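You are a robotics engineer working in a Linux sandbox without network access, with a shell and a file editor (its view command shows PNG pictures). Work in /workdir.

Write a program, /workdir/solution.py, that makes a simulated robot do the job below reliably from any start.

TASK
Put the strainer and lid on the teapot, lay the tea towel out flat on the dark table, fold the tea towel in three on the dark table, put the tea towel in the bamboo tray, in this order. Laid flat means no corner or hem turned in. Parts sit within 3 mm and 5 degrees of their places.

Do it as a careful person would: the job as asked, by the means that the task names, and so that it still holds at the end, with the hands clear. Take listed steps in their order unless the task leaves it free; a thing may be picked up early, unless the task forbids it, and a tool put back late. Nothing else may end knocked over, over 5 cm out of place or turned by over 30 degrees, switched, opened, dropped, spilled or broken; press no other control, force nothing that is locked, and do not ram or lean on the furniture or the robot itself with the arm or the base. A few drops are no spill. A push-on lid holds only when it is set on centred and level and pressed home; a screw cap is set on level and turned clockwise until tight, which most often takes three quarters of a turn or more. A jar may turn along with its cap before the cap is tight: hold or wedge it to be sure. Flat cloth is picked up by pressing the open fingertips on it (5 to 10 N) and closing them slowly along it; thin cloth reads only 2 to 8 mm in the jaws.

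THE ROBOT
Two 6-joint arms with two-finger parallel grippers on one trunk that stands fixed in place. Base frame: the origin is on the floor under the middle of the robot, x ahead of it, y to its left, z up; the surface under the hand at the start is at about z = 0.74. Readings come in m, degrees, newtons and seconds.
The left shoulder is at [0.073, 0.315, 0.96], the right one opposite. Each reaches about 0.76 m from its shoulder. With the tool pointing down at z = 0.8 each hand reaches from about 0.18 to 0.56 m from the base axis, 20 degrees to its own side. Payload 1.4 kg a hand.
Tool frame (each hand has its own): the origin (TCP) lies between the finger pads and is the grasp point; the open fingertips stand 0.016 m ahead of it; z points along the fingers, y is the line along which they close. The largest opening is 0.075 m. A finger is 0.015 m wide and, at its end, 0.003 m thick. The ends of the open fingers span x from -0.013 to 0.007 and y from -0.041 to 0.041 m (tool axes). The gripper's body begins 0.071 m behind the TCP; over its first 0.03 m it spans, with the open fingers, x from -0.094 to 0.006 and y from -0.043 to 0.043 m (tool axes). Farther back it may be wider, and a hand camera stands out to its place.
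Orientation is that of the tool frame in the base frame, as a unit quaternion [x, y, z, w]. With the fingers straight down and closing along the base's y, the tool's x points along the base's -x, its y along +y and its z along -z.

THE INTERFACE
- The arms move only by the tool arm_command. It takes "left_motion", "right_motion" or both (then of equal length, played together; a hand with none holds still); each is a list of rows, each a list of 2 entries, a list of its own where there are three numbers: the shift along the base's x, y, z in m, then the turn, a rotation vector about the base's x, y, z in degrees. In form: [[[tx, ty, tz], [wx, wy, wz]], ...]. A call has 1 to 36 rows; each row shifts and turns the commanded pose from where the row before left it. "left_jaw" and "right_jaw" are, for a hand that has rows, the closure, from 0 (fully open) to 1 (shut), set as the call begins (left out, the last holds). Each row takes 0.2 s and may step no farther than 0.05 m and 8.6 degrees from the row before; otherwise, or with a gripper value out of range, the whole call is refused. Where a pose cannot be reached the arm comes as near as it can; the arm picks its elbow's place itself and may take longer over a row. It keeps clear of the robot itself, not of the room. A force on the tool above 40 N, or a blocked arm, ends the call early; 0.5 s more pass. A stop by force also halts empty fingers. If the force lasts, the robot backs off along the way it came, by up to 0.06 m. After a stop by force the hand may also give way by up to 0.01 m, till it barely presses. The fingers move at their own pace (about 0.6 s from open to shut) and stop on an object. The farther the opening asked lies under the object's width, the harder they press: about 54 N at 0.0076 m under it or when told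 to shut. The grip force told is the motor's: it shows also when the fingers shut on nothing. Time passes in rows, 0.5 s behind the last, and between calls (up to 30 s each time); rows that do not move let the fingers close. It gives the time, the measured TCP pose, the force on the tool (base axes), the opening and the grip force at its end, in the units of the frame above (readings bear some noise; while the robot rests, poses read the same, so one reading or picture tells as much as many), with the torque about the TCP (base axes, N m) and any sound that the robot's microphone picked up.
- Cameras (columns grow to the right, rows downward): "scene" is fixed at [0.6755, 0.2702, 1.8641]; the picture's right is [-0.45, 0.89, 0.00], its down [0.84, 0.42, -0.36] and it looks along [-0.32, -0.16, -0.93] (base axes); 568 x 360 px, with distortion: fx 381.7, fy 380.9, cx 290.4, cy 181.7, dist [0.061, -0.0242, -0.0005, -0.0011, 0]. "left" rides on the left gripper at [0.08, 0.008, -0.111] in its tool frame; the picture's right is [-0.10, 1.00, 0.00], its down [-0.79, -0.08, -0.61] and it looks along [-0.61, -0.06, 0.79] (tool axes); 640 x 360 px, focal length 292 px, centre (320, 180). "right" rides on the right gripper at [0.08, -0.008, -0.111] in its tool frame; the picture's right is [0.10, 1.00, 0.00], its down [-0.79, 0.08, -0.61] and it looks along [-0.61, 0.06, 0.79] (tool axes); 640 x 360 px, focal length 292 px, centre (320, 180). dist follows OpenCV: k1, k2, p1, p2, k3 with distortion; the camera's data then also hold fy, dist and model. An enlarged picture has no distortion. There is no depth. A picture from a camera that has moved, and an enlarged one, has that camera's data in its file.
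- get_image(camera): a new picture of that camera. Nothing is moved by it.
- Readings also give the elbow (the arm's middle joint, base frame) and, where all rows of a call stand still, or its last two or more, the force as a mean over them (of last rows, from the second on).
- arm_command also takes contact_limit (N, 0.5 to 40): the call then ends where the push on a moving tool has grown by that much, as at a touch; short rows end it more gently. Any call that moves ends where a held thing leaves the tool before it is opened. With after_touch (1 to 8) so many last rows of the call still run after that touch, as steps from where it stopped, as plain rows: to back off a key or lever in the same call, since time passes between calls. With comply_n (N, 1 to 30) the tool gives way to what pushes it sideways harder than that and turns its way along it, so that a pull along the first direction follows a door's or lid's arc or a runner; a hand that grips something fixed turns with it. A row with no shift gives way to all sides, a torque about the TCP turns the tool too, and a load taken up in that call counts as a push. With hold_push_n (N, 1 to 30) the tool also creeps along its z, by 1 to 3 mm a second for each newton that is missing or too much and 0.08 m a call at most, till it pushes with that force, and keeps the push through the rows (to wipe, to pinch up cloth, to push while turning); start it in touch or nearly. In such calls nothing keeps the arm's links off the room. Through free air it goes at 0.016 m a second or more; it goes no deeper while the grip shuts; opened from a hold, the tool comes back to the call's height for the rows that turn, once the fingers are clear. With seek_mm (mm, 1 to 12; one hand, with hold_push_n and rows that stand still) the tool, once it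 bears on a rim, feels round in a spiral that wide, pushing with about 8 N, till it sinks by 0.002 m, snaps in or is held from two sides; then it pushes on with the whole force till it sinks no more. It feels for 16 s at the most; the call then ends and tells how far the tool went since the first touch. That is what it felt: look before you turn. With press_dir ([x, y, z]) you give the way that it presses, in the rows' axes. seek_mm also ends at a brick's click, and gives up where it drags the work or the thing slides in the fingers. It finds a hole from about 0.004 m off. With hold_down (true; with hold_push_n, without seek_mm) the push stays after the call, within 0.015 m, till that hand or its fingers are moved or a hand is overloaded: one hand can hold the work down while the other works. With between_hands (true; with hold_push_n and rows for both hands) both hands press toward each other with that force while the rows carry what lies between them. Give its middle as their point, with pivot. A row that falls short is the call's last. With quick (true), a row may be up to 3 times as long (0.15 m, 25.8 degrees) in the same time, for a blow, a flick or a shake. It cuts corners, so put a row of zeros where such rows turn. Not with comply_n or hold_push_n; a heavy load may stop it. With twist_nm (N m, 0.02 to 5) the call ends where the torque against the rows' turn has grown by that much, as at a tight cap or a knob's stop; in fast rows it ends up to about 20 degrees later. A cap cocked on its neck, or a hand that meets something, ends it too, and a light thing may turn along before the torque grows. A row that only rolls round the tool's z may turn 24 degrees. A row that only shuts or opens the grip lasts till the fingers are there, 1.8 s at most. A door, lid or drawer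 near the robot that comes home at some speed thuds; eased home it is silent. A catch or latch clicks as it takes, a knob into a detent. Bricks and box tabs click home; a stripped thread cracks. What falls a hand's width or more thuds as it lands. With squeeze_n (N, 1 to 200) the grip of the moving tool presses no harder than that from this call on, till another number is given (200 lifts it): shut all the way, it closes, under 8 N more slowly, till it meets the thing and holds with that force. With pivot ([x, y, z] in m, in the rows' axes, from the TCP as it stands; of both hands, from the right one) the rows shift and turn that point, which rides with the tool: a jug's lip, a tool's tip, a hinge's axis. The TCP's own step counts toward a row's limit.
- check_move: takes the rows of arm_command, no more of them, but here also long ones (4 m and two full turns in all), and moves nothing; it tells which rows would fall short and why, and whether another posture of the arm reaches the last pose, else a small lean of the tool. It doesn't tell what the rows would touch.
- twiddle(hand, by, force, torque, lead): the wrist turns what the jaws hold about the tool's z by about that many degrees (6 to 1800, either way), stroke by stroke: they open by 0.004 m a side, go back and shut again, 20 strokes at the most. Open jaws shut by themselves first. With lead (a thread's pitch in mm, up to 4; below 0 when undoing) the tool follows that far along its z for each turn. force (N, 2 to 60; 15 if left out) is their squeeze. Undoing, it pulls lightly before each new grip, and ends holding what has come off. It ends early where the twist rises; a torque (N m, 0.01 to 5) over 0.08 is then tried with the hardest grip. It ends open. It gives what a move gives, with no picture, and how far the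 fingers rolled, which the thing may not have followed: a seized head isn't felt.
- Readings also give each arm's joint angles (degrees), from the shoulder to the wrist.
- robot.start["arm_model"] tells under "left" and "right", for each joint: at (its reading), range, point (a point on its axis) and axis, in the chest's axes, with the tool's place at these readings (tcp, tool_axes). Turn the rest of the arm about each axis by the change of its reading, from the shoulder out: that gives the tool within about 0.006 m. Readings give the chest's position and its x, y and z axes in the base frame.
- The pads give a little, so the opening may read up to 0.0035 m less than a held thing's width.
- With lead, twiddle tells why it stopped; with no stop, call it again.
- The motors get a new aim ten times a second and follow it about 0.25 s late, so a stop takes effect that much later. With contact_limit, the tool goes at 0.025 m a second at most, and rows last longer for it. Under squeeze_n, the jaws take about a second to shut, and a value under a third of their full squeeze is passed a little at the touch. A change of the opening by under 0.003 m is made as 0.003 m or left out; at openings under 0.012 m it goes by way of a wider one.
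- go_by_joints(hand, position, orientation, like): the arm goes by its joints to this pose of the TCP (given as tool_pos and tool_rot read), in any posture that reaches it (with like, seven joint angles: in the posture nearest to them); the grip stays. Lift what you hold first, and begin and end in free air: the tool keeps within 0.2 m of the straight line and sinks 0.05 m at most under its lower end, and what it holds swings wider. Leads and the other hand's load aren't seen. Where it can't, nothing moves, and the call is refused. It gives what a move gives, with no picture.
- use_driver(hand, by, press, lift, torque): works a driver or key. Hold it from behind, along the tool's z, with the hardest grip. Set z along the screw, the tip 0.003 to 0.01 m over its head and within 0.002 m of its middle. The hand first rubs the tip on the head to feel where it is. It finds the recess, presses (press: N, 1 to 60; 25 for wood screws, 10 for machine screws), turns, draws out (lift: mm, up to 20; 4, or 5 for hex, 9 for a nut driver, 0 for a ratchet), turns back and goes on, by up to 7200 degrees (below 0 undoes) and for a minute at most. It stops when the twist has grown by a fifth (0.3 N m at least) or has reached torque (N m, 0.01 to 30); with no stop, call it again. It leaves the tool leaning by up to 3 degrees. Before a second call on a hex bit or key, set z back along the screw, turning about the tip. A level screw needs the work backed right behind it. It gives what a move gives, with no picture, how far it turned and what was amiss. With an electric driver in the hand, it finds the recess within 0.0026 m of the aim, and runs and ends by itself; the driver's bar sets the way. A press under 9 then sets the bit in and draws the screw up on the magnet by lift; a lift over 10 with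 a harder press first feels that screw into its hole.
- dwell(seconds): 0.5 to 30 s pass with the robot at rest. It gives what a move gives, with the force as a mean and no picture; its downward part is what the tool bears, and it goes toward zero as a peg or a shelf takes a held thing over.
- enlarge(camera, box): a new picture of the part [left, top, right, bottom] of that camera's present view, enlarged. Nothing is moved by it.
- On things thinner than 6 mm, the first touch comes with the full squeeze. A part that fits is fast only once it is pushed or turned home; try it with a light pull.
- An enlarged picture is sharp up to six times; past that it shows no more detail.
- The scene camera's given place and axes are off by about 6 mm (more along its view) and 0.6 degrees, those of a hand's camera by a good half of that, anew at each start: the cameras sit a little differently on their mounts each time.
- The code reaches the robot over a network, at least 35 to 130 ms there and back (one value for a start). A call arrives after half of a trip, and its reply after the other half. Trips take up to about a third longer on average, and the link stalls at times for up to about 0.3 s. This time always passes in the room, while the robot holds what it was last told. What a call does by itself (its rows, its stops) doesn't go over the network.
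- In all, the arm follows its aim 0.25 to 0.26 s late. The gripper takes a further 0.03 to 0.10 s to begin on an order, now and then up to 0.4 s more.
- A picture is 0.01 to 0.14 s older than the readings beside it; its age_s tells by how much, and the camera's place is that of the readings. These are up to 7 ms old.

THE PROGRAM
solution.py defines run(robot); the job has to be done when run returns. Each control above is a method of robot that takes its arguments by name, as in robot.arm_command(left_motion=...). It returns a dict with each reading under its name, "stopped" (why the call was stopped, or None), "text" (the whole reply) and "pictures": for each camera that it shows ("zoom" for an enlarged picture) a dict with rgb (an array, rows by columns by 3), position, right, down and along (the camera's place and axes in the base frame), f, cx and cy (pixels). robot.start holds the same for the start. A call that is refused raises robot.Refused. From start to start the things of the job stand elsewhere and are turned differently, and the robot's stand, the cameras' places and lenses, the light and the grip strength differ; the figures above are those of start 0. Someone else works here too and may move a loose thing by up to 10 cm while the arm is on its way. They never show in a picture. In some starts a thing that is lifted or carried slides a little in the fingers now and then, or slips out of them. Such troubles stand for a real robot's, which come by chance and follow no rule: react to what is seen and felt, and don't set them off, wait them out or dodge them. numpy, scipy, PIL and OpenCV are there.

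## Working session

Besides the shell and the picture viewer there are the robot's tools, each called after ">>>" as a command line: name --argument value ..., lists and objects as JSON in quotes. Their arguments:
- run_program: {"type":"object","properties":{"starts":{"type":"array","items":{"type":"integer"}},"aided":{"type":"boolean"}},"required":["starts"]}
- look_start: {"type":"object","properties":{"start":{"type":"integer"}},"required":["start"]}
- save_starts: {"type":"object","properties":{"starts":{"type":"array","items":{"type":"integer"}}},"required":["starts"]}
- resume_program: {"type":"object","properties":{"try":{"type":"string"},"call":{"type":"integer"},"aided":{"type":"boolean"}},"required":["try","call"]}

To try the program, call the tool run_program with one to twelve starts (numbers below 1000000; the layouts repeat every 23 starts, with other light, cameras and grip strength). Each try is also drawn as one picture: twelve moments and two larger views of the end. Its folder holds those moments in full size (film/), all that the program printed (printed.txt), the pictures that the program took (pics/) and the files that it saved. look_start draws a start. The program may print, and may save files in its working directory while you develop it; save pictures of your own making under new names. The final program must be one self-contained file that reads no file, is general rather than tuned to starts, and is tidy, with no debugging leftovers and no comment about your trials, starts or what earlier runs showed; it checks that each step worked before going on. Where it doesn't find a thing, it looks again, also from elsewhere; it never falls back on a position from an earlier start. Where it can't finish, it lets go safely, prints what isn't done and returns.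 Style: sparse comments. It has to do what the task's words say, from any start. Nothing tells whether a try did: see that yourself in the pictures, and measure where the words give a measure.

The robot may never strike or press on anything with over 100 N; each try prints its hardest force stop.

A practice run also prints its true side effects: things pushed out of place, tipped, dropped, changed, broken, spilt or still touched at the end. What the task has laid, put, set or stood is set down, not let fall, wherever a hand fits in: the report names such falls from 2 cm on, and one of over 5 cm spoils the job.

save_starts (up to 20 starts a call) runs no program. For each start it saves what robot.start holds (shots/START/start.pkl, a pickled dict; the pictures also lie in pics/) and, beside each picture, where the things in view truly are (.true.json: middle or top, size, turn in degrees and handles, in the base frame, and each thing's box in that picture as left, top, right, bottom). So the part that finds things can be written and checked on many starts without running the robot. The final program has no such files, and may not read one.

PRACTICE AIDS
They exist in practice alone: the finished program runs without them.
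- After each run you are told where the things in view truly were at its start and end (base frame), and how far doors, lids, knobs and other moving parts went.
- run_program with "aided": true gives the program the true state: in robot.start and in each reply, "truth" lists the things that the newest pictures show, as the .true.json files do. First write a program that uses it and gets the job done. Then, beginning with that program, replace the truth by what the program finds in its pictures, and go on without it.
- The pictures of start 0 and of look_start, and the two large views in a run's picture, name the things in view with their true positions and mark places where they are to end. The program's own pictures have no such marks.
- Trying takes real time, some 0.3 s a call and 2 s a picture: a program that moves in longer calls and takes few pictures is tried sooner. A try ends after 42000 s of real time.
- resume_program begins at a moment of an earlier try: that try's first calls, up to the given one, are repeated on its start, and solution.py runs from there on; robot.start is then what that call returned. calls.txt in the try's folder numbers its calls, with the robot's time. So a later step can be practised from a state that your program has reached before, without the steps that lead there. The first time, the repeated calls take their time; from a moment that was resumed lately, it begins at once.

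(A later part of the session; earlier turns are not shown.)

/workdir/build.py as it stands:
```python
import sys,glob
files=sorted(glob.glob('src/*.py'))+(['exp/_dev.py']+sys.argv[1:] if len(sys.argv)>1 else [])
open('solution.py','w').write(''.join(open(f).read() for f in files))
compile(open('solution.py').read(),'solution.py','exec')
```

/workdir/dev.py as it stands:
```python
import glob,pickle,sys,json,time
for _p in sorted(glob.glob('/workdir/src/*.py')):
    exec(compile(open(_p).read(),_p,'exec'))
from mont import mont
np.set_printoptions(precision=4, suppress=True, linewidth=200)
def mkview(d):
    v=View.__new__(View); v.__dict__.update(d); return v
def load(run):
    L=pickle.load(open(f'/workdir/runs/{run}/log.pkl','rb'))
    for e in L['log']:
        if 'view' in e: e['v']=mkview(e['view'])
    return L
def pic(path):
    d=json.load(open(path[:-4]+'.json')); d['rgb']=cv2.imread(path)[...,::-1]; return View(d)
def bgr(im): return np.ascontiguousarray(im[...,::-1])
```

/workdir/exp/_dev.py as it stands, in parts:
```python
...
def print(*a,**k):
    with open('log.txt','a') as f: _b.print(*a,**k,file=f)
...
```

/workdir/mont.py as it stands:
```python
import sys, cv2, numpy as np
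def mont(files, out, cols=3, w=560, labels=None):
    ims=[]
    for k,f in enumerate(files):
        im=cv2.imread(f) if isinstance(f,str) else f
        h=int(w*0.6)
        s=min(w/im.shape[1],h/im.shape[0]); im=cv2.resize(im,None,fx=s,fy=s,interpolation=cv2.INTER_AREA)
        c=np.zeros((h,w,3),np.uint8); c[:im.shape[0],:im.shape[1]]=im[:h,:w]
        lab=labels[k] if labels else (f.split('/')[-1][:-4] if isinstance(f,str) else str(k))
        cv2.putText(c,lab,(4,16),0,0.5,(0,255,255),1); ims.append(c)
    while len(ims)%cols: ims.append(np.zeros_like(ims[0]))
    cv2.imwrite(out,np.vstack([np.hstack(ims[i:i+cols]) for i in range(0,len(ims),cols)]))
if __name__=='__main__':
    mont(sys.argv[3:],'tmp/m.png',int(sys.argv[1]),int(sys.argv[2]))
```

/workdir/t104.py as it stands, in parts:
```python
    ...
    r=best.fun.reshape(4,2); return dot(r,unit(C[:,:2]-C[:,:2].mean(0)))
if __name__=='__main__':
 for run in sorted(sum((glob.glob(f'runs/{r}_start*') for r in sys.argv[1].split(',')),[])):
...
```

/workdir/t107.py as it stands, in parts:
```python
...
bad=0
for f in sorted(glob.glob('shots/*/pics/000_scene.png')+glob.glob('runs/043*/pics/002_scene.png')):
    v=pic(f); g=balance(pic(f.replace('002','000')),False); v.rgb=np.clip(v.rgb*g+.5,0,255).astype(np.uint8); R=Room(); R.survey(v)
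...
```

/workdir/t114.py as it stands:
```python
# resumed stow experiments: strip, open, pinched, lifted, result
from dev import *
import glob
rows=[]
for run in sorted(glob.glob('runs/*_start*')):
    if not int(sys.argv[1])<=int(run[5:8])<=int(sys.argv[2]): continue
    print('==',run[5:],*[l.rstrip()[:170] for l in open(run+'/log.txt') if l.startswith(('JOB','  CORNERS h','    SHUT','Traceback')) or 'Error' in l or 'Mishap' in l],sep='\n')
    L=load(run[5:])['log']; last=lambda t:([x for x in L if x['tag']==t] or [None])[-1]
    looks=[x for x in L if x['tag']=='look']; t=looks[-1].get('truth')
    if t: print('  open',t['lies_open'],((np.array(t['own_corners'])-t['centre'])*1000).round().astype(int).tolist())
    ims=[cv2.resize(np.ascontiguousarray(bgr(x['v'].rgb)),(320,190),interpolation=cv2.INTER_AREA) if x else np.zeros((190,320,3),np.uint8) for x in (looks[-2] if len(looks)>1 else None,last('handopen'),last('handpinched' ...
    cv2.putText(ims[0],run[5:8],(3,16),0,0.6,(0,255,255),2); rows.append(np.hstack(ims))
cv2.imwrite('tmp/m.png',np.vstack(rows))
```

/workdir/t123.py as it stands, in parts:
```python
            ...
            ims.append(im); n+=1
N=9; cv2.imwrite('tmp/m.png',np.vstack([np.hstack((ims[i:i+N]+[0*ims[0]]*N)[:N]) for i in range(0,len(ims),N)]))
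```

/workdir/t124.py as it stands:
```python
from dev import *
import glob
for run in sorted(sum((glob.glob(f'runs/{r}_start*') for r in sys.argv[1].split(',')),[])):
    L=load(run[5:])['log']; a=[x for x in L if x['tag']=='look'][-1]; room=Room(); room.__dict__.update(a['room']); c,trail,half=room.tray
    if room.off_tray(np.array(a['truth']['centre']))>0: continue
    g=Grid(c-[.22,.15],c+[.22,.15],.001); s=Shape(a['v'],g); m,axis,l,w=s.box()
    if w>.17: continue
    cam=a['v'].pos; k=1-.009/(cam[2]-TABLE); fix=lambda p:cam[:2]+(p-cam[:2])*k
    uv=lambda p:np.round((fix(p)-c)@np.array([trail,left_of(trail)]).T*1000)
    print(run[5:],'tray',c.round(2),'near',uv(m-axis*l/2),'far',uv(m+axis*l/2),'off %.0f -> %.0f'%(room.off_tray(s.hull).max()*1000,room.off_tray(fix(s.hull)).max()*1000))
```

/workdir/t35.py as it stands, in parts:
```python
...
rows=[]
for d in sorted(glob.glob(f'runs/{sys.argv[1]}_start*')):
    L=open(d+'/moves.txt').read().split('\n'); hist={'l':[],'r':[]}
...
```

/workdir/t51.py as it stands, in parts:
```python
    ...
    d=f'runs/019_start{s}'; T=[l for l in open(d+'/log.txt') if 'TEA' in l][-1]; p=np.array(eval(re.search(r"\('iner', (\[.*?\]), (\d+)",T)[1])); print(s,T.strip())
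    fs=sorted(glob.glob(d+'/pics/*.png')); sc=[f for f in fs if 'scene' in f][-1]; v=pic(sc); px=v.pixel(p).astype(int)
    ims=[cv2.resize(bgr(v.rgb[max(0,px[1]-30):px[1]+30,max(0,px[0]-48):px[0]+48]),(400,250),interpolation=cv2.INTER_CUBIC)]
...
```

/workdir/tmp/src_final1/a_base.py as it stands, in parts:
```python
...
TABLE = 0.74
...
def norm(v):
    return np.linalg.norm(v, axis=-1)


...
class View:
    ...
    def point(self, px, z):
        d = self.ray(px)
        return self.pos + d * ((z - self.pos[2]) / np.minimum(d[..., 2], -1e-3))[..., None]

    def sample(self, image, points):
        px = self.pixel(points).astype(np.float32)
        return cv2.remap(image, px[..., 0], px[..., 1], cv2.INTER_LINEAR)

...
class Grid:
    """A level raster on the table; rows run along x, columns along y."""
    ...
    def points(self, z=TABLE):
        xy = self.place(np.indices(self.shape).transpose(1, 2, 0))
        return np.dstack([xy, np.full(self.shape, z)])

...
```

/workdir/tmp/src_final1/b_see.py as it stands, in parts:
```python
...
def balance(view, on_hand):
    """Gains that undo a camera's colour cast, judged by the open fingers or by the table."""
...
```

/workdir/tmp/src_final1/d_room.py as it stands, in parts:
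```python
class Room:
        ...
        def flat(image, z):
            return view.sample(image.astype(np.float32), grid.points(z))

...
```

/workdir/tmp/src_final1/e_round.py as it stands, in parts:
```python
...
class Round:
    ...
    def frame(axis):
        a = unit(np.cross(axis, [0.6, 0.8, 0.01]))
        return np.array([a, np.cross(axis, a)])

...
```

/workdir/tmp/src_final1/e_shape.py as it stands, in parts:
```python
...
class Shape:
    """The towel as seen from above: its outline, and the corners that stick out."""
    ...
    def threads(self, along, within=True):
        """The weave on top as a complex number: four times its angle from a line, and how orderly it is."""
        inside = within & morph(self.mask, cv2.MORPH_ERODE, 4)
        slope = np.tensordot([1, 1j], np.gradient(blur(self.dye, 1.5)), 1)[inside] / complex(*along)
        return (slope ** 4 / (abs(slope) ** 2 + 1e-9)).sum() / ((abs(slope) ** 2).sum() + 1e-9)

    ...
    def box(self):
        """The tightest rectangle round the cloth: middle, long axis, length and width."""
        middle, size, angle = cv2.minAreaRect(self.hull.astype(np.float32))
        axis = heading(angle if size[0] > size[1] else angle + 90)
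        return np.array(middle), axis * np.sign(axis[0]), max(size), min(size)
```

>>> resume_program --try "runs/070_start435" --call 141 --aided true

```text
start 435: the program ran to its end; ended at 254 s after 27 calls; force stops 0; side effects: none; picture: runs/085_start435/film.png
truly, at the start (base frame, m): teapot middle [0.468, 0.095, 0.778], turned -16.0 degrees; tea strainer middle [0.414, 0.454, 0.77], turned 95.0 degrees; teapot lid middle [0.401, 0.255, 0.757], turned 0.0 degrees; tea towel middle [0.509, -0.153, 0.761], its own corners [[0.428, -0.064, 0.741], [0.457, -0.166, 0.741], [0.625, -0.223, 0.741], [0.499, -0.21, 0.789]], 21% lying open; dark table top [0.585, -0.1, 0.74], turned -90.0 degrees; towel tray top [0.51, -0.46, 0.746], turned -90.0 degrees; bamboo tray middle [0.51, -0.46, 0.751], turned -90.0 degrees
truly, at the end (base frame, m): teapot middle [0.468, 0.095, 0.778], turned -16.0 degrees; teapot lid middle [0.469, 0.095, 0.836], turned -20.0 degrees; tea towel middle [0.521, -0.451, 0.751], its own corners [[0.668, -0.522, 0.751], [0.398, -0.514, 0.749], [0.366, -0.4, 0.758], [0.659, -0.379, 0.756]], 33% lying open; dark table top [0.585, -0.1, 0.74], turned -90.0 degrees; towel tray top [0.51, -0.46, 0.746], turned -90.0 degrees; bamboo tray middle [0.51, -0.46, 0.751], turned -90.0 degrees
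```

>>> resume_program --try "runs/070_start435" --call 141 --aided true

```text
start 435: the program ran to its end; ended at 254 s after 27 calls; force stops 0; side effects: none; picture: runs/086_start435/film.png
truly, at the start (base frame, m): teapot middle [0.468, 0.095, 0.778], turned -16.0 degrees; tea strainer middle [0.414, 0.454, 0.77], turned 95.0 degrees; teapot lid middle [0.401, 0.255, 0.757], turned 0.0 degrees; tea towel middle [0.509, -0.153, 0.761], its own corners [[0.428, -0.064, 0.741], [0.457, -0.166, 0.741], [0.625, -0.223, 0.741], [0.499, -0.21, 0.789]], 21% lying open; dark table top [0.585, -0.1, 0.74], turned -90.0 degrees; towel tray top [0.51, -0.46, 0.746], turned -90.0 degrees; bamboo tray middle [0.51, -0.46, 0.751], turned -90.0 degrees
truly, at the end (base frame, m): teapot middle [0.468, 0.095, 0.778], turned -16.0 degrees; teapot lid middle [0.469, 0.095, 0.836], turned -20.0 degrees; tea towel middle [0.515, -0.463, 0.751], its own corners [[0.666, -0.517, 0.753], [0.385, -0.522, 0.747], [0.37, -0.402, 0.771], [0.662, -0.412, 0.759]], 34% lying open; dark table top [0.585, -0.1, 0.74], turned -90.0 degrees; towel tray top [0.51, -0.46, 0.746], turned -90.0 degrees; bamboo tray middle [0.51, -0.46, 0.751], turned -90.0 degrees
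```

```bash
cd /workdir; python3 t114.py 85 90 | grep -v CORNERS | cut -c1-140; grep -h "^folded" runs/08[5-9]*/log.txt; python3 t124.py 085,086
```

```text
==
085_start435
JOB 0 ('070_start435', 'real', {'first': 1}) 01:42:32
    SHUT r z=0.738 F=11 lean=8 open=45 w=8.4
  open 0.33 [[147, -71, 0], [-123, -63, -2], [-155, 51, 7], [138, 72, 5]]
==
086_start435
JOB 1 ('070_start435', 'real', {'first': 2}) 01:44:55
    SHUT r z=0.738 F=11 lean=8 open=45 w=4.9
  open 0.34 [[151, -54, 2], [-130, -59, -4], [-145, 61, 20], [147, 51, 8]]
folded True stowed False
folded True stowed True
folded True stowed False
folded True stowed True
085_start435 tray [ 0.52 -0.47] near [-148.   14.] far [162.   8.] off -26 -> -25
086_start435 tray [ 0.52 -0.47] near [-147.   -0.] far [156.  -2.] off -33 -> -32
```

```bash
cd /workdir; python3 build.py; cp -r src tmp/src_final1; wc -l solution.py; grep -n "open(\|truth\|pickle\|snap\|variant\|import" solution.py; python3 -m pyflakes solution.py 2>&1 | head; grep -n "#" solution.py; python3 -c "
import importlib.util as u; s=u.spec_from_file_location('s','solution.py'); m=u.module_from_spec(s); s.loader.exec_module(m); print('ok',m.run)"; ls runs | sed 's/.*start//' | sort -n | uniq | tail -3
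```

```text
2065 solution.py
2:import collections
3:import contextlib
4:import copy
5:import functools
6:import itertools
8:import cv2
9:import numpy as np
10:from scipy import linalg, ndimage, optimize
11:from scipy.spatial.transform import Rotation, Slerp
python3.13: No module named pyflakes
1159:# The heights: of a part's first edge over the table and over its seat's, of that over the pot's, and of the fingertips over the part's.
1371:        # Where no good swing is to be had, the part is only moved to lie across the arm, at an easy distance.
1494:    # Ways to pinch: how far in, the angle between the fingers' line and the way in, and the closure to begin with.
1497:    # The worth of a hem of cloth folded from corner to corner: by whether it is a short one, and by its layer.
1971:        # Nearly upright, the finger stays on the table as the jaws shut, so the lowest layer can't get away.
2004:        # Near full stretch the hand turns outward, and the free end hangs off to that side.
ok <function run at 0x7fea253ee660>
434
435
436
```

>>> run_program --starts '[437,438,439,440,441,442,443,444,445,446,447,448]' --aided false

```text
start 437: the program ran to its end; ended at 2634 s after 1376 calls; force stops 3, the hardest at 58 N; side effects: none; picture: runs/087_start437/film.png
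truly, at the start (base frame, m): teapot middle [0.397, 0.52, 0.778], turned 62.0 degrees; tea strainer middle [0.283, 0.29, 0.77], turned -4.0 degrees; teapot lid middle [0.353, 0.191, 0.757], turned -62.0 degrees; tea towel middle [0.385, -0.03, 0.76], its own corners [[0.403, 0.072, 0.741], [0.347, 0.009, 0.741], [0.399, -0.177, 0.741], [0.389, -0.053, 0.796]], 18% lying open; dark table top [0.485, 0.05, 0.74], turned -90.0 degrees; towel tray top [0.41, -0.31, 0.746], turned -90.0 degrees; bamboo tray middle [0.41, -0.31, 0.751], turned -90.0 degrees
truly, at the end (base frame, m): teapot middle [0.397, 0.517, 0.778], turned 45.0 degrees; tea strainer middle [0.397, 0.517, 0.796], turned 14.0 degrees; teapot lid middle [0.397, 0.517, 0.836], turned -23.0 degrees; tea towel middle [0.433, -0.311, 0.75], its own corners [[0.295, -0.242, 0.753], [0.58, -0.268, 0.754], [0.582, -0.386, 0.747], [0.29, -0.371, 0.747]], 37% lying open; dark table top [0.485, 0.05, 0.74], turned -90.0 degrees; towel tray top [0.41, -0.319, 0.746], turned -88.0 degrees; bamboo tray middle [0.41, -0.319, 0.751], turned -88.0 degrees
Done: the teapot is closed and the folded tea towel lies in the tray.

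start 438: the program ran to its end; ended at 2849 s after 1474 calls; force stops 1, the hardest at 46 N; side effects: none; picture: runs/087_start438/film.png
truly, at the start (base frame, m): teapot middle [0.631, 0.135, 0.778], turned -13.0 degrees; tea strainer middle [0.478, 0.173, 0.77], turned -76.0 degrees; teapot lid middle [0.316, 0.149, 0.757], turned -171.0 degrees; tea towel middle [0.547, -0.109, 0.762], its own corners [[0.523, 0.007, 0.741], [0.498, -0.094, 0.741], [0.626, -0.219, 0.741], [0.519, -0.168, 0.767]], 17% lying open; dark table top [0.535, -0.1, 0.74], turned -90.0 degrees; towel tray top [0.46, -0.46, 0.746], turned -90.0 degrees; bamboo tray middle [0.46, -0.46, 0.751], turned -90.0 degrees
truly, at the end (base frame, m): teapot middle [0.631, 0.134, 0.778], turned -13.0 degrees; tea strainer middle [0.632, 0.133, 0.796], turned -93.0 degrees; teapot lid middle [0.633, 0.134, 0.836], turned -135.0 degrees; tea towel middle [0.454, -0.456, 0.752], its own corners [[0.338, -0.511, 0.748], [0.613, -0.503, 0.747], [0.588, -0.395, 0.763], [0.303, -0.388, 0.747]], 33% lying open; dark table top [0.535, -0.1, 0.74], turned -90.0 degrees; towel tray top [0.461, -0.46, 0.746], turned -90.0 degrees; bamboo tray middle [0.461, -0.46, 0.751], turned -90.0 degrees
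Done: the teapot is closed and the folded tea towel lies in the tray.

start 439: the program ran to its end; ended at 429 s after 264 calls; force stops 0; side effects: none; picture: runs/087_start439/film.png
truly, at the start (base frame, m): teapot middle [0.479, 0.326, 0.778], turned -41.0 degrees; tea strainer middle [0.296, 0.349, 0.77], turned 75.0 degrees; teapot lid middle [0.348, 0.034, 0.757], turned -171.0 degrees; tea towel middle [0.514, -0.111, 0.76], its own corners [[0.525, 0.004, 0.741], [0.471, -0.075, 0.741], [0.538, -0.246, 0.743], [0.532, -0.143, 0.782]], 21% lying open; dark table top [0.535, -0.05, 0.74], turned -90.0 degrees; towel tray top [0.46, -0.41, 0.746], turned -90.0 degrees; bamboo tray middle [0.46, -0.41, 0.751], turned -90.0 degrees
truly, at the end (base frame, m): teapot middle [0.479, 0.326, 0.778], turned -41.0 degrees; tea strainer middle [0.48, 0.324, 0.796], turned 65.0 degrees; teapot lid middle [0.48, 0.324, 0.836], turned -121.0 degrees; tea towel middle [0.477, -0.409, 0.75], its own corners [[0.63, -0.466, 0.747], [0.337, -0.479, 0.747], [0.319, -0.359, 0.753], [0.601, -0.319, 0.759]], 34% lying open; dark table top [0.535, -0.05, 0.74], turned -90.0 degrees; towel tray top [0.46, -0.41, 0.746], turned -90.0 degrees; bamboo tray middle [0.46, -0.41, 0.751], turned -90.0 degrees
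Done: the teapot is closed and the folded tea towel lies in the tray.

start 440: the program ran to its end; ended at 458 s after 267 calls; force stops 0; side effects: none; picture: runs/087_start440/film.png
truly, at the start (base frame, m): teapot middle [0.515, 0.146, 0.778], turned 26.0 degrees; tea strainer middle [0.33, 0.282, 0.77], turned -81.0 degrees; teapot lid middle [0.29, 0.1, 0.757], turned -6.0 degrees; tea towel middle [0.441, -0.167, 0.76], its own corners [[0.389, -0.057, 0.741], [0.378, -0.156, 0.741], [0.543, -0.269, 0.741], [0.427, -0.234, 0.755]], 18% lying open; dark table top [0.485, -0.1, 0.74], turned -90.0 degrees; towel tray top [0.41, -0.46, 0.746], turned -90.0 degrees; bamboo tray middle [0.41, -0.46, 0.751], turned -90.0 degrees
truly, at the end (base frame, m): teapot middle [0.515, 0.146, 0.778], turned 26.0 degrees; tea strainer middle [0.515, 0.146, 0.796], turned -90.0 degrees; teapot lid middle [0.516, 0.146, 0.836], turned 14.0 degrees; tea towel middle [0.42, -0.46, 0.751], its own corners [[0.564, -0.397, 0.766], [0.273, -0.395, 0.751], [0.279, -0.514, 0.748], [0.571, -0.52, 0.749]], 33% lying open; dark table top [0.485, -0.1, 0.74], turned -90.0 degrees; towel tray top [0.41, -0.46, 0.746], turned -90.0 degrees; bamboo tray middle [0.41, -0.46, 0.751], turned -90.0 degrees
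Done: the teapot is closed and the folded tea towel lies in the tray.

start 441: the program ran to its end; ended at 543 s after 310 calls; force stops 0; side effects: none; picture: runs/087_start441/film.png
truly, at the start (base frame, m): teapot middle [0.627, 0.152, 0.778], turned -147.0 degrees; tea strainer middle [0.264, 0.21, 0.77], turned -7.0 degrees; teapot lid middle [0.257, 0.449, 0.757], turned 89.0 degrees; tea towel middle [0.482, -0.056, 0.765], its own corners [[0.423, 0.042, 0.741], [0.407, -0.034, 0.741], [0.576, -0.152, 0.741], [0.44, -0.115, 0.756]], 18% lying open; dark table top [0.485, 0.0, 0.74], turned -90.0 degrees; towel tray top [0.41, -0.36, 0.746], turned -90.0 degrees; bamboo tray middle [0.41, -0.36, 0.751], turned -90.0 degrees
truly, at the end (base frame, m): teapot middle [0.627, 0.152, 0.778], turned -147.0 degrees; tea strainer middle [0.627, 0.152, 0.796], turned 85.0 degrees; teapot lid middle [0.628, 0.151, 0.836], turned -47.0 degrees; tea towel middle [0.42, -0.354, 0.751], its own corners [[0.562, -0.288, 0.771], [0.271, -0.307, 0.75], [0.276, -0.433, 0.747], [0.57, -0.414, 0.759]], 35% lying open; dark table top [0.485, 0.0, 0.74], turned -90.0 degrees; towel tray top [0.41, -0.36, 0.746], turned -90.0 degrees; bamboo tray middle [0.41, -0.36, 0.751], turned -90.0 degrees
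Done: the teapot is closed and the folded tea towel lies in the tray.

start 442: the program ran to its end; ended at 664 s after 357 calls; force stops 0; side effects: none; picture: runs/087_start442/film.png
truly, at the start (base frame, m): teapot middle [0.444, 0.345, 0.778], turned -73.0 degrees; tea strainer middle [0.366, 0.5, 0.77], turned -106.0 degrees; teapot lid middle [0.297, 0.207, 0.757], turned 71.0 degrees; tea towel middle [0.473, -0.055, 0.762], its own corners [[0.435, 0.053, 0.741], [0.428, -0.029, 0.741], [0.561, -0.152, 0.741], [0.434, -0.084, 0.772]], 19% lying open; dark table top [0.485, 0.0, 0.74], turned -90.0 degrees; towel tray top [0.41, -0.36, 0.746], turned -90.0 degrees; bamboo tray middle [0.41, -0.36, 0.751], turned -90.0 degrees
truly, at the end (base frame, m): teapot middle [0.444, 0.345, 0.778], turned -73.0 degrees; tea strainer middle [0.443, 0.344, 0.796], turned -137.0 degrees; teapot lid middle [0.444, 0.345, 0.836], turned 101.0 degrees; tea towel middle [0.413, -0.366, 0.751], its own corners [[0.566, -0.42, 0.752], [0.272, -0.429, 0.747], [0.271, -0.307, 0.764], [0.557, -0.33, 0.76]], 35% lying open; dark table top [0.485, 0.0, 0.74], turned -90.0 degrees; towel tray top [0.41, -0.36, 0.746], turned -90.0 degrees; bamboo tray middle [0.41, -0.36, 0.751], turned -90.0 degrees
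Done: the teapot is closed and the folded tea towel lies in the tray.

start 443: the program ran to its end; ended at 450 s after 282 calls; force stops 1, the hardest at 40 N; side effects: none; picture: runs/087_start443/film.png
truly, at the start (base frame, m): teapot middle [0.551, 0.25, 0.778], turned -115.0 degrees; tea strainer middle [0.41, 0.204, 0.77], turned -121.0 degrees; teapot lid middle [0.278, 0.028, 0.757], turned -2.0 degrees; tea towel middle [0.39, -0.185, 0.761], its own corners [[0.338, -0.085, 0.741], [0.353, -0.181, 0.741], [0.499, -0.245, 0.741], [0.372, -0.233, 0.783]], 18% lying open; dark table top [0.485, -0.1, 0.74], turned -90.0 degrees; towel tray top [0.41, -0.46, 0.746], turned -90.0 degrees
truly, at the end (base frame, m): teapot middle [0.551, 0.25, 0.778], turned -115.0 degrees; tea strainer middle [0.551, 0.249, 0.796], turned -113.0 degrees; teapot lid middle [0.551, 0.249, 0.836], turned 24.0 degrees; tea towel middle [0.422, -0.467, 0.75], its own corners [[0.569, -0.522, 0.747], [0.282, -0.51, 0.747], [0.283, -0.397, 0.768], [0.569, -0.409, 0.771]], 35% lying open; dark table top [0.485, -0.1, 0.74], turned -90.0 degrees; towel tray top [0.41, -0.46, 0.746], turned -90.0 degrees; bamboo tray middle [0.41, -0.46, 0.751], turned -90.0 degrees
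Done: the teapot is closed and the folded tea towel lies in the tray.

start 444: the program ran to its end; ended at 294 s after 197 calls; force stops 0; side effects: none; picture: runs/087_start444/film.png
truly, at the start (base frame, m): teapot middle [0.58, 0.322, 0.778], turned -98.0 degrees; tea strainer middle [0.404, 0.474, 0.77], turned 50.0 degrees; teapot lid middle [0.349, 0.188, 0.757], turned 42.0 degrees; tea towel middle [0.478, -0.124, 0.762], its own corners [[0.418, -0.014, 0.741], [0.454, -0.118, 0.741], [0.582, -0.204, 0.741], [0.447, -0.163, 0.783]], 20% lying open; dark table top [0.585, -0.05, 0.74], turned -90.0 degrees; towel tray top [0.51, -0.41, 0.746], turned -90.0 degrees
truly, at the end (base frame, m): teapot middle [0.58, 0.322, 0.778], turned -98.0 degrees; tea strainer middle [0.579, 0.322, 0.796], turned 30.0 degrees; teapot lid middle [0.579, 0.322, 0.836], turned 67.0 degrees; tea towel middle [0.528, -0.4, 0.751], its own corners [[0.67, -0.406, 0.747], [0.473, -0.394, 0.747], [0.384, -0.341, 0.751], [0.671, -0.345, 0.759]], 36% lying open; dark table top [0.585, -0.05, 0.74], turned -90.0 degrees; towel tray top [0.511, -0.411, 0.746], turned -90.0 degrees; bamboo tray middle [0.511, -0.411, 0.751], turned -90.0 degrees
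Done: the teapot is closed and the folded tea towel lies in the tray.

start 445: the program ran to its end; ended at 552 s after 326 calls; force stops 0; side effects: none; picture: runs/087_start445/film.png
truly, at the start (base frame, m): teapot middle [0.55, 0.223, 0.778], turned -118.0 degrees; tea strainer middle [0.384, 0.435, 0.77], turned -103.0 degrees; teapot lid middle [0.408, 0.158, 0.757], turned -26.0 degrees; tea towel middle [0.519, -0.048, 0.759], its own corners [[0.516, 0.071, 0.741], [0.477, -0.016, 0.741], [0.574, -0.187, 0.741], [0.536, -0.057, 0.785]], 19% lying open; dark table top [0.585, 0.0, 0.74], turned -90.0 degrees; towel tray top [0.51, -0.36, 0.746], turned -90.0 degrees; bamboo tray middle [0.51, -0.36, 0.751], turned -90.0 degrees
truly, at the end (base frame, m): teapot middle [0.55, 0.223, 0.778], turned -118.0 degrees; tea strainer middle [0.549, 0.223, 0.796], turned -134.0 degrees; teapot lid middle [0.549, 0.223, 0.836], turned -16.0 degrees; tea towel middle [0.493, -0.358, 0.752], its own corners [[0.371, -0.43, 0.747], [0.645, -0.425, 0.747], [0.625, -0.303, 0.76], [0.342, -0.315, 0.747]], 34% lying open; dark table top [0.585, 0.0, 0.74], turned -90.0 degrees; towel tray top [0.51, -0.359, 0.746], turned -90.0 degrees; bamboo tray middle [0.51, -0.359, 0.751], turned -90.0 degrees
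Done: the teapot is closed and the folded tea towel lies in the tray.

start 446: the program ran to its end; ended at 377 s after 247 calls; force stops 1, the hardest at 57 N; side effects: none; picture: runs/087_start446/film.png
truly, at the start (base frame, m): teapot middle [0.554, 0.345, 0.778], turned -81.0 degrees; tea strainer middle [0.321, 0.429, 0.77], turned -38.0 degrees; teapot lid middle [0.366, 0.245, 0.757], turned -143.0 degrees; tea towel middle [0.456, -0.076, 0.761], its own corners [[0.382, 0.016, 0.741], [0.395, -0.081, 0.741], [0.566, -0.156, 0.744], [0.476, -0.155, 0.765]], 19% lying open; dark table top [0.535, 0.0, 0.74], turned -90.0 degrees; towel tray top [0.46, -0.36, 0.746], turned -90.0 degrees; bamboo tray middle [0.46, -0.36, 0.751], turned -90.0 degrees
truly, at the end (base frame, m): teapot middle [0.554, 0.345, 0.778], turned -81.0 degrees; tea strainer middle [0.556, 0.344, 0.796], turned -66.0 degrees; teapot lid middle [0.555, 0.344, 0.836], turned -127.0 degrees; tea towel middle [0.47, -0.357, 0.751], its own corners [[0.321, -0.289, 0.753], [0.612, -0.289, 0.757], [0.625, -0.413, 0.75], [0.33, -0.414, 0.747]], 34% lying open; dark table top [0.535, 0.0, 0.74], turned -90.0 degrees; towel tray top [0.46, -0.36, 0.746], turned -90.0 degrees; bamboo tray middle [0.46, -0.36, 0.751], turned -90.0 degrees
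Done: the teapot is closed and the folded tea towel lies in the tray.

start 447: the program ran to its end; ended at 423 s after 254 calls; force stops 0; side effects: none; picture: runs/087_start447/film.png
truly, at the start (base frame, m): teapot middle [0.448, 0.303, 0.778], turned 40.0 degrees; tea strainer middle [0.249, 0.283, 0.77], turned -81.0 degrees; teapot lid middle [0.475, 0.137, 0.757], turned -64.0 degrees; tea towel middle [0.411, -0.105, 0.76], its own corners [[0.378, 0.016, 0.741], [0.353, -0.075, 0.741], [0.481, -0.228, 0.741], [0.377, -0.157, 0.77]], 19% lying open; dark table top [0.485, -0.1, 0.74], turned -90.0 degrees; towel tray top [0.41, -0.46, 0.746], turned -90.0 degrees; bamboo tray middle [0.41, -0.46, 0.751], turned -90.0 degrees
truly, at the end (base frame, m): teapot middle [0.448, 0.303, 0.778], turned 40.0 degrees; tea strainer middle [0.449, 0.304, 0.796], turned -92.0 degrees; teapot lid middle [0.448, 0.304, 0.836], turned -43.0 degrees; tea towel middle [0.425, -0.451, 0.75], its own corners [[0.285, -0.39, 0.762], [0.573, -0.395, 0.752], [0.576, -0.503, 0.748], [0.28, -0.516, 0.747]], 34% lying open; dark table top [0.485, -0.1, 0.74], turned -90.0 degrees; towel tray top [0.41, -0.46, 0.746], turned -90.0 degrees; bamboo tray middle [0.41, -0.46, 0.751], turned -90.0 degrees
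Done: the teapot is closed and the folded tea towel lies in the tray.

start 448: the program ran to its end; ended at 325 s after 203 calls; force stops 1, the hardest at 40 N; side effects: none; picture: runs/087_start448/film.png
truly, at the start (base frame, m): teapot middle [0.397, 0.25, 0.778], turned 3.0 degrees; tea strainer middle [0.293, 0.459, 0.77], turned -3.0 degrees; teapot lid middle [0.384, 0.39, 0.757], turned -17.0 degrees; tea towel middle [0.471, 0.049, 0.76], its own corners [[0.47, 0.169, 0.741], [0.424, 0.092, 0.741], [0.519, -0.093, 0.741], [0.471, 0.025, 0.784]], 18% lying open; dark table top [0.535, 0.05, 0.74], turned -90.0 degrees; towel tray top [0.46, -0.31, 0.746], turned -90.0 degrees; bamboo tray middle [0.46, -0.31, 0.751], turned -90.0 degrees
truly, at the end (base frame, m): teapot middle [0.397, 0.25, 0.778], turned 3.0 degrees; tea strainer middle [0.397, 0.249, 0.796], turned -44.0 degrees; teapot lid middle [0.398, 0.249, 0.836], turned -42.0 degrees; tea towel middle [0.469, -0.295, 0.751], its own corners [[0.614, -0.367, 0.747], [0.32, -0.342, 0.747], [0.326, -0.229, 0.762], [0.616, -0.238, 0.76]], 32% lying open; dark table top [0.535, 0.05, 0.74], turned -90.0 degrees; towel tray top [0.46, -0.309, 0.746], turned -90.0 degrees; bamboo tray middle [0.46, -0.309, 0.751], turned -90.0 degrees
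Done: the teapot is closed and the folded tea towel lies in the tray.
```

```bash
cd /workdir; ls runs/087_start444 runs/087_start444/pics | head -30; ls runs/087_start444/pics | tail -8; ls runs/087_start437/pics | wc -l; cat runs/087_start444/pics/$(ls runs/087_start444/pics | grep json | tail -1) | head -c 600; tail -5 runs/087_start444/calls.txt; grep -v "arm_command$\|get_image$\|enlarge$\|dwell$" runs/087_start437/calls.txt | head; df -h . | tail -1
```

```text
runs/087_start444:
calls.txt
film
film.png
pics
printed.txt
solution.py

runs/087_start444/pics:
000_left.json
000_left.png
000_right.json
000_right.png
000_scene.json
000_scene.png
002_scene.json
002_scene.png
003_zoom.json
003_zoom.png
004_zoom.json
004_zoom.png
005_zoom.json
005_zoom.png
006_zoom.json
006_zoom.png
007_zoom.json
007_zoom.png
008_zoom.json
008_zoom.png
010_left.json
225_scene.json
225_scene.png
226_zoom.json
226_zoom.png
227_scene.json
227_scene.png
228_zoom.json
228_zoom.png
642
{"position": [0.3292, -0.1165, 1.9036], "right": [0.9247, -0.3807, 0.0], "down": [-0.379, -0.9207, -0.093], "along": [0.0354, 0.086, -0.9957], "f": 1751.3, "cx": 187.6, "cy": 761.5, "age_s": 0.072}193 293.1 s arm_command
194 293.2 s get_image
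195 293.7 s enlarge
196 293.8 s get_image
197 294.3 s enlarge
/dev/vda        252G  6.6G   75G   9% /
```

```bash
cd /workdir; cat > t125.py <<'E'
# final runs: looks from pics/ ; montage of last flat, folded, stowed
from dev import *
import glob,os
def looks(run):
    first=pic(run+'/pics/000_scene.png'); gain=balance(first,False); fs=sorted(glob.glob(run+'/pics/*.png'),key=lambda f:int(os.path.basename(f).split('_')[0]))
    out=[]
    for a,b in zip(fs,fs[1:]):
        if a.endswith('scene.png') and b.endswith('zoom.png') and int(os.path.basename(b).split('_')[0])>9:
            v=pic(b)
            if norm(v.pos-first.pos)>.01: continue
            v.rgb=np.clip(v.rgb*gain+.5,0,255).astype(np.uint8); out.append((int(os.path.basename(b).split('_')[0]),v))
    return out
def shape(v):
    h,w=v.rgb.shape[:2]; P=v.point([[0,0],[w,0],[0,h],[w,h]],TABLE)[:,:2]
    return Shape(v,Grid(np.maximum(P.min(0),[.1,-.8]),np.minimum(P.max(0),[.95,.8]),.001))
def ortho(v,s,half,k):
    m=s.box()[0]; im=bgr(v.sample(v.rgb,Grid(m-half,m+half,.001).points(TABLE+.004))); return cv2.resize(im,None,fx=k,fy=k,interpolation=cv2.INTER_AREA)
if __name__=='__main__':
    rows=[]
    for run in sorted(glob.glob(f'runs/{sys.argv[1]}_start*')):
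        if len(sys.argv)>2 and run.split('start')[1] not in sys.argv[2:]: continue
        Ls=looks(run); S=[]
        for n,v in Ls[::-1]:
            s=shape(v); S.append((n,v,s))
            if s.area>.11 and s.flat(): break
        S=S[::-1]; strips=[x for x in S if .03<x[2].area<.05]
        ims=[]
        for (n,v,s),half in zip((S[0],strips[0],S[-1]),([.24,.19],[.24,.19],[.24,.14])):
            _,ax,l,w=s.box(); t=f'{l:.3f}x{w:.3f} sq{s.area/l/w:.2f} th{s.threads(ax).real:.2f}'; print(run[-3:],n,t,end=' | ')
            im=ortho(v,s,np.array(half),.6); cv2.putText(im,f'{run[-3:]} {l:.3f}x{w:.3f}',(2,13),0,0.45,(0,255,255),1); ims.append(im)
        print(len(Ls),'looks'); rows.append(np.hstack(ims))
    N=3; cv2.imwrite('tmp/m.png',np.vstack([np.hstack((rows[i:i+N]+[0*rows[0]]*N)[:N]) for i in range(0,len(rows),N)]))
E
python3 t125.py 087
```

```text
437 1326 0.414x0.298 sq0.97 th0.36 | 437 1341 0.302x0.150 sq0.96 th0.41 | Traceback (most recent call last):
  File "/workdir/t125.py", line 29, in <module>
    _,ax,l,w=s.box(); t=f'{l:.3f}x{w:.3f} sq{s.area/l/w:.2f} th{s.threads(ax).real:.2f}'; print(run[-3:],n,t,end=' | ')
             ~~~~~^^
  File "/workdir/src/e_shape.py", line 183, in box
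    middle, size, angle = cv2.minAreaRect(self.hull.astype(np.float32))
                                          ^^^^^^^^^
AttributeError: 'Shape' object has no attribute 'hull'
```

View /workdir/tmp/m.png

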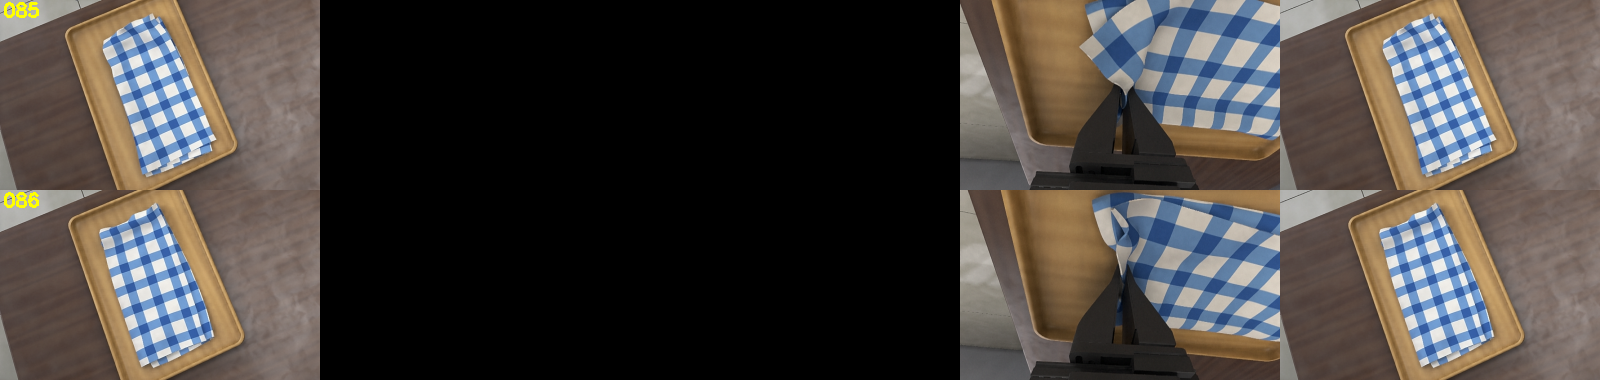

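```bash
cd /workdir; sed -i "s/s=shape(v); S.append((n,v,s))/s=shape(v)\n            if s.area<.025: continue\n            S.append((n,v,s))/" t125.py; python3 t125.py 087
```

```text
437 1326 0.414x0.298 sq0.97 th0.36 | 437 1341 0.302x0.150 sq0.96 th0.41 | 437 1420 0.302x0.149 sq0.96 th0.41 | 77 looks
438 1467 0.410x0.297 sq0.96 th0.35 | 438 1482 0.303x0.139 sq0.93 th0.42 | 438 1516 0.314x0.147 sq0.88 th0.44 | 79 looks
439 258 0.419x0.302 sq0.96 th0.33 | 439 278 0.301x0.152 sq0.89 th0.40 | 439 298 0.307x0.151 sq0.91 th0.43 | 13 looks
440 264 0.415x0.298 sq0.97 th0.37 | 440 279 0.302x0.144 sq0.91 th0.38 | 440 299 0.306x0.144 sq0.91 th0.46 | 15 looks
441 309 0.418x0.301 sq0.97 th0.35 | 441 324 0.304x0.150 sq0.91 th0.31 | 441 344 0.300x0.149 sq0.92 th0.41 | 16 looks
442 92 0.392x0.158 sq0.59 th-0.16 | 442 92 0.392x0.158 sq0.59 th-0.16 | 442 395 0.306x0.156 sq0.91 th0.42 | 19 looks
443 274 0.419x0.300 sq0.97 th0.41 | 443 294 0.307x0.153 sq0.91 th0.45 | 443 314 0.302x0.149 sq0.96 th0.44 | 15 looks
444 189 0.423x0.298 sq0.96 th0.39 | 444 205 0.306x0.143 sq0.94 th0.38 | 444 226 0.311x0.166 sq0.85 th0.46 | 9 looks
445 329 0.418x0.299 sq0.95 th0.34 | 445 344 0.304x0.155 sq0.96 th0.42 | 445 364 0.304x0.148 sq0.90 th0.43 | 16 looks
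446 239 0.418x0.300 sq0.96 th0.37 | 446 259 0.302x0.143 sq0.94 th0.43 | 446 279 0.305x0.146 sq0.90 th0.46 | 11 looks
447 251 0.418x0.300 sq0.98 th0.38 | 447 266 0.304x0.142 sq0.96 th0.40 | 447 286 0.306x0.146 sq0.94 th0.42 | 13 looks
448 181 0.417x0.297 sq0.98 th0.38 | 448 197 0.311x0.147 sq0.90 th0.44 | 448 233 0.299x0.138 sq0.95 th0.42 | 11 looks
```

View /workdir/tmp/m.png

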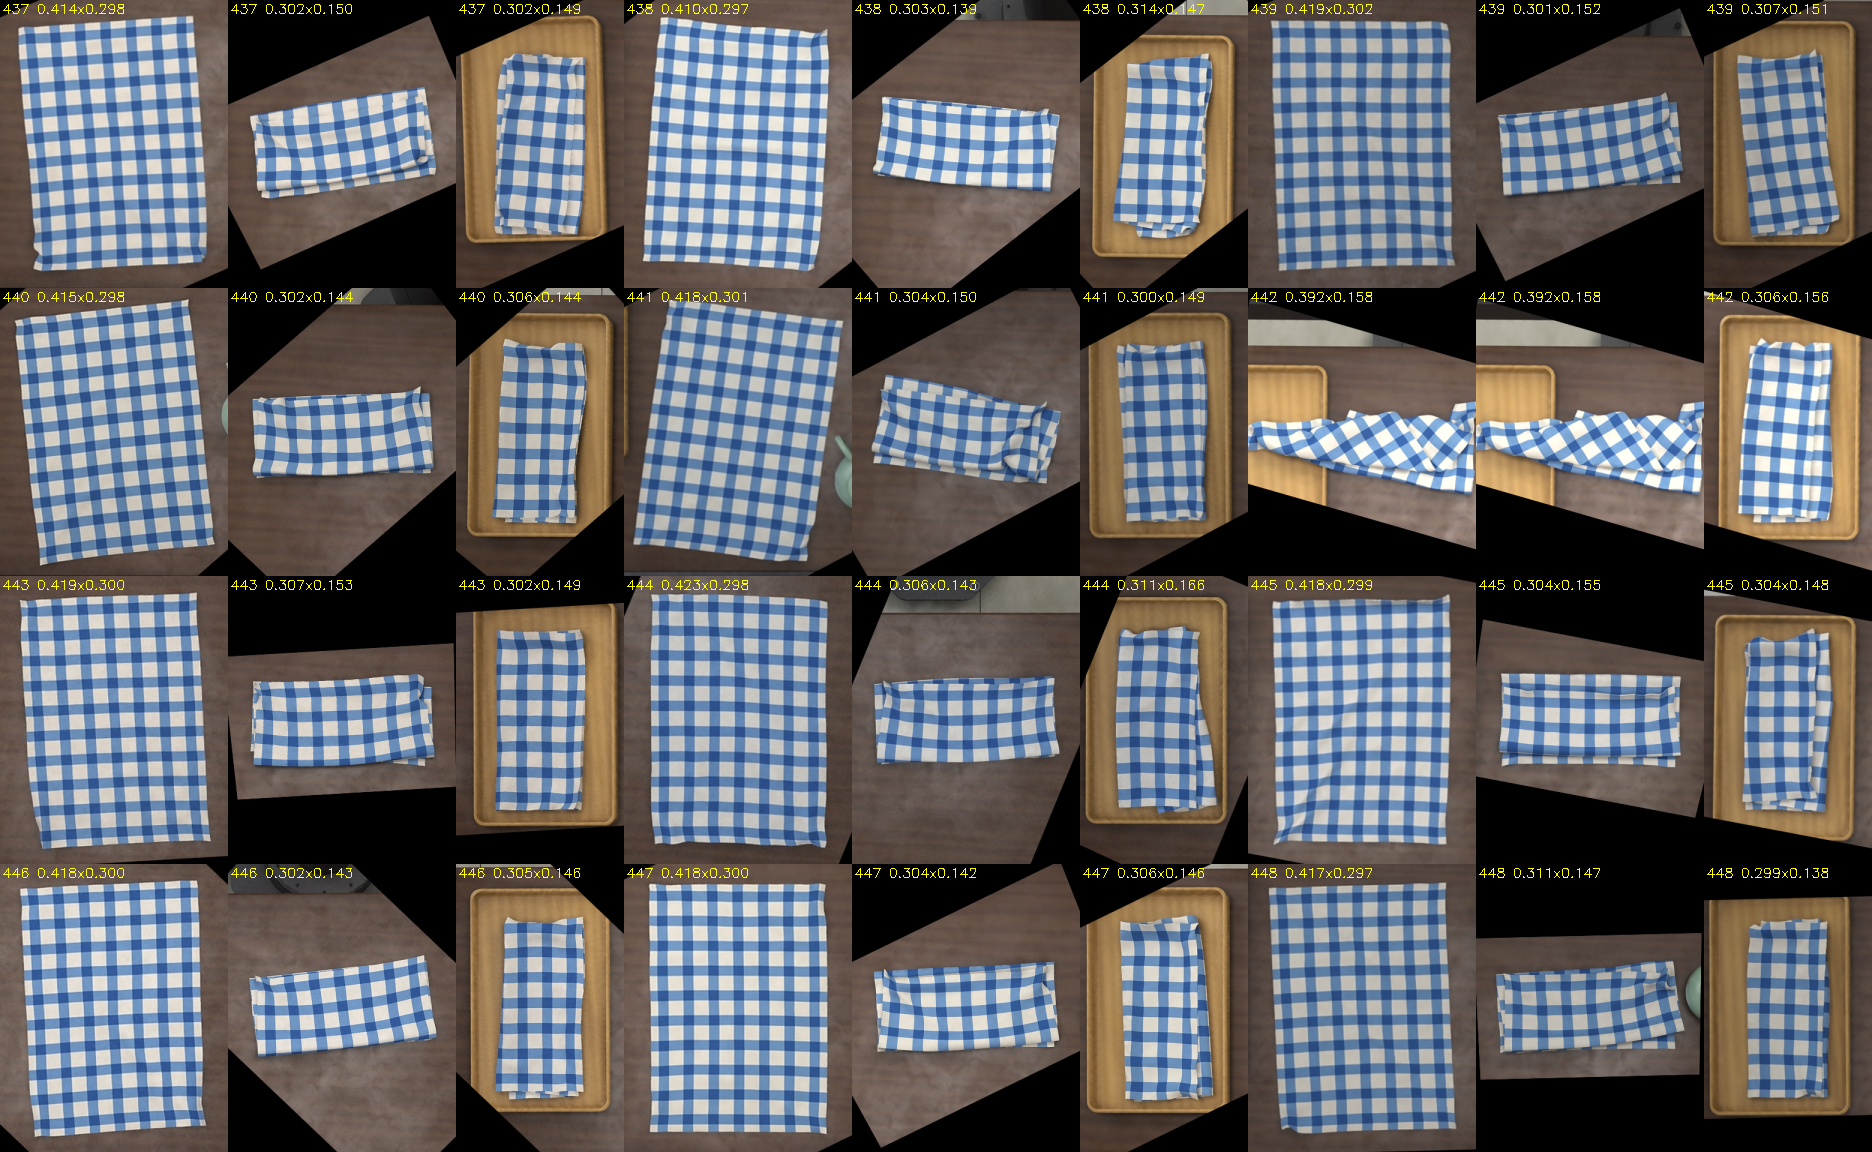

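```bash
cd /workdir; cat > t126.py <<'E'
from t125 import *
rows=[]
for run in sorted(glob.glob(f'runs/{sys.argv[1]}_start*')):
    Ls=looks(run); k=0
    for n,v in Ls[::-1]:
        s=shape(v)
        if s.area>.108 and .39<s.box()[2]<.45 and s.box()[3]<.33: break
    print(run[-3:],n,round(s.area,3),s.flat())
    ims=[bgr(v.sample(v.rgb,Grid(p+.015*i-.04,p+.015*i+.04,.0006).points(TABLE+.003)))[:132,:132] for p,i in s.frame()]
    im=np.hstack(ims); cv2.putText(im,run[-3:],(2,13),0,0.5,(0,255,255),2); rows.append(im)
N=3; cv2.imwrite('tmp/m.png',np.vstack([np.hstack((rows[i:i+N]+[0*rows[0]]*N)[:N]) for i in range(0,len(rows),N)]))
E
python3 t126.py 087; cat > t127.py <<'E'
# all looks of a final run
from t125 import *
ims=[]
for n,v in looks('runs/'+sys.argv[1])[int(sys.argv[2]):int(sys.argv[3])]:
    im=bgr(v.sample(v.rgb,Grid([.17,-.6],[.83,.45],.0035).points(TABLE+.003))); cv2.putText(im,str(n),(2,13),0,0.5,(0,255,255),2); ims.append(im)
N=6; cv2.imwrite('tmp/m2.png',np.vstack([np.hstack((ims[i:i+N]+[0*ims[0]]*N)[:N]) for i in range(0,len(ims),N)]))
E
python3 t127.py 087_start442 0 30
```

```text
437 1326 0.12 True
438 1467 0.117 True
439 258 0.122 True
440 264 0.12 True
441 309 0.121 True
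442 358 0.119 False
443 274 0.122 True
444 189 0.121 True
445 329 0.118 True
446 239 0.121 True
447 251 0.123 True
448 181 0.121 True
```

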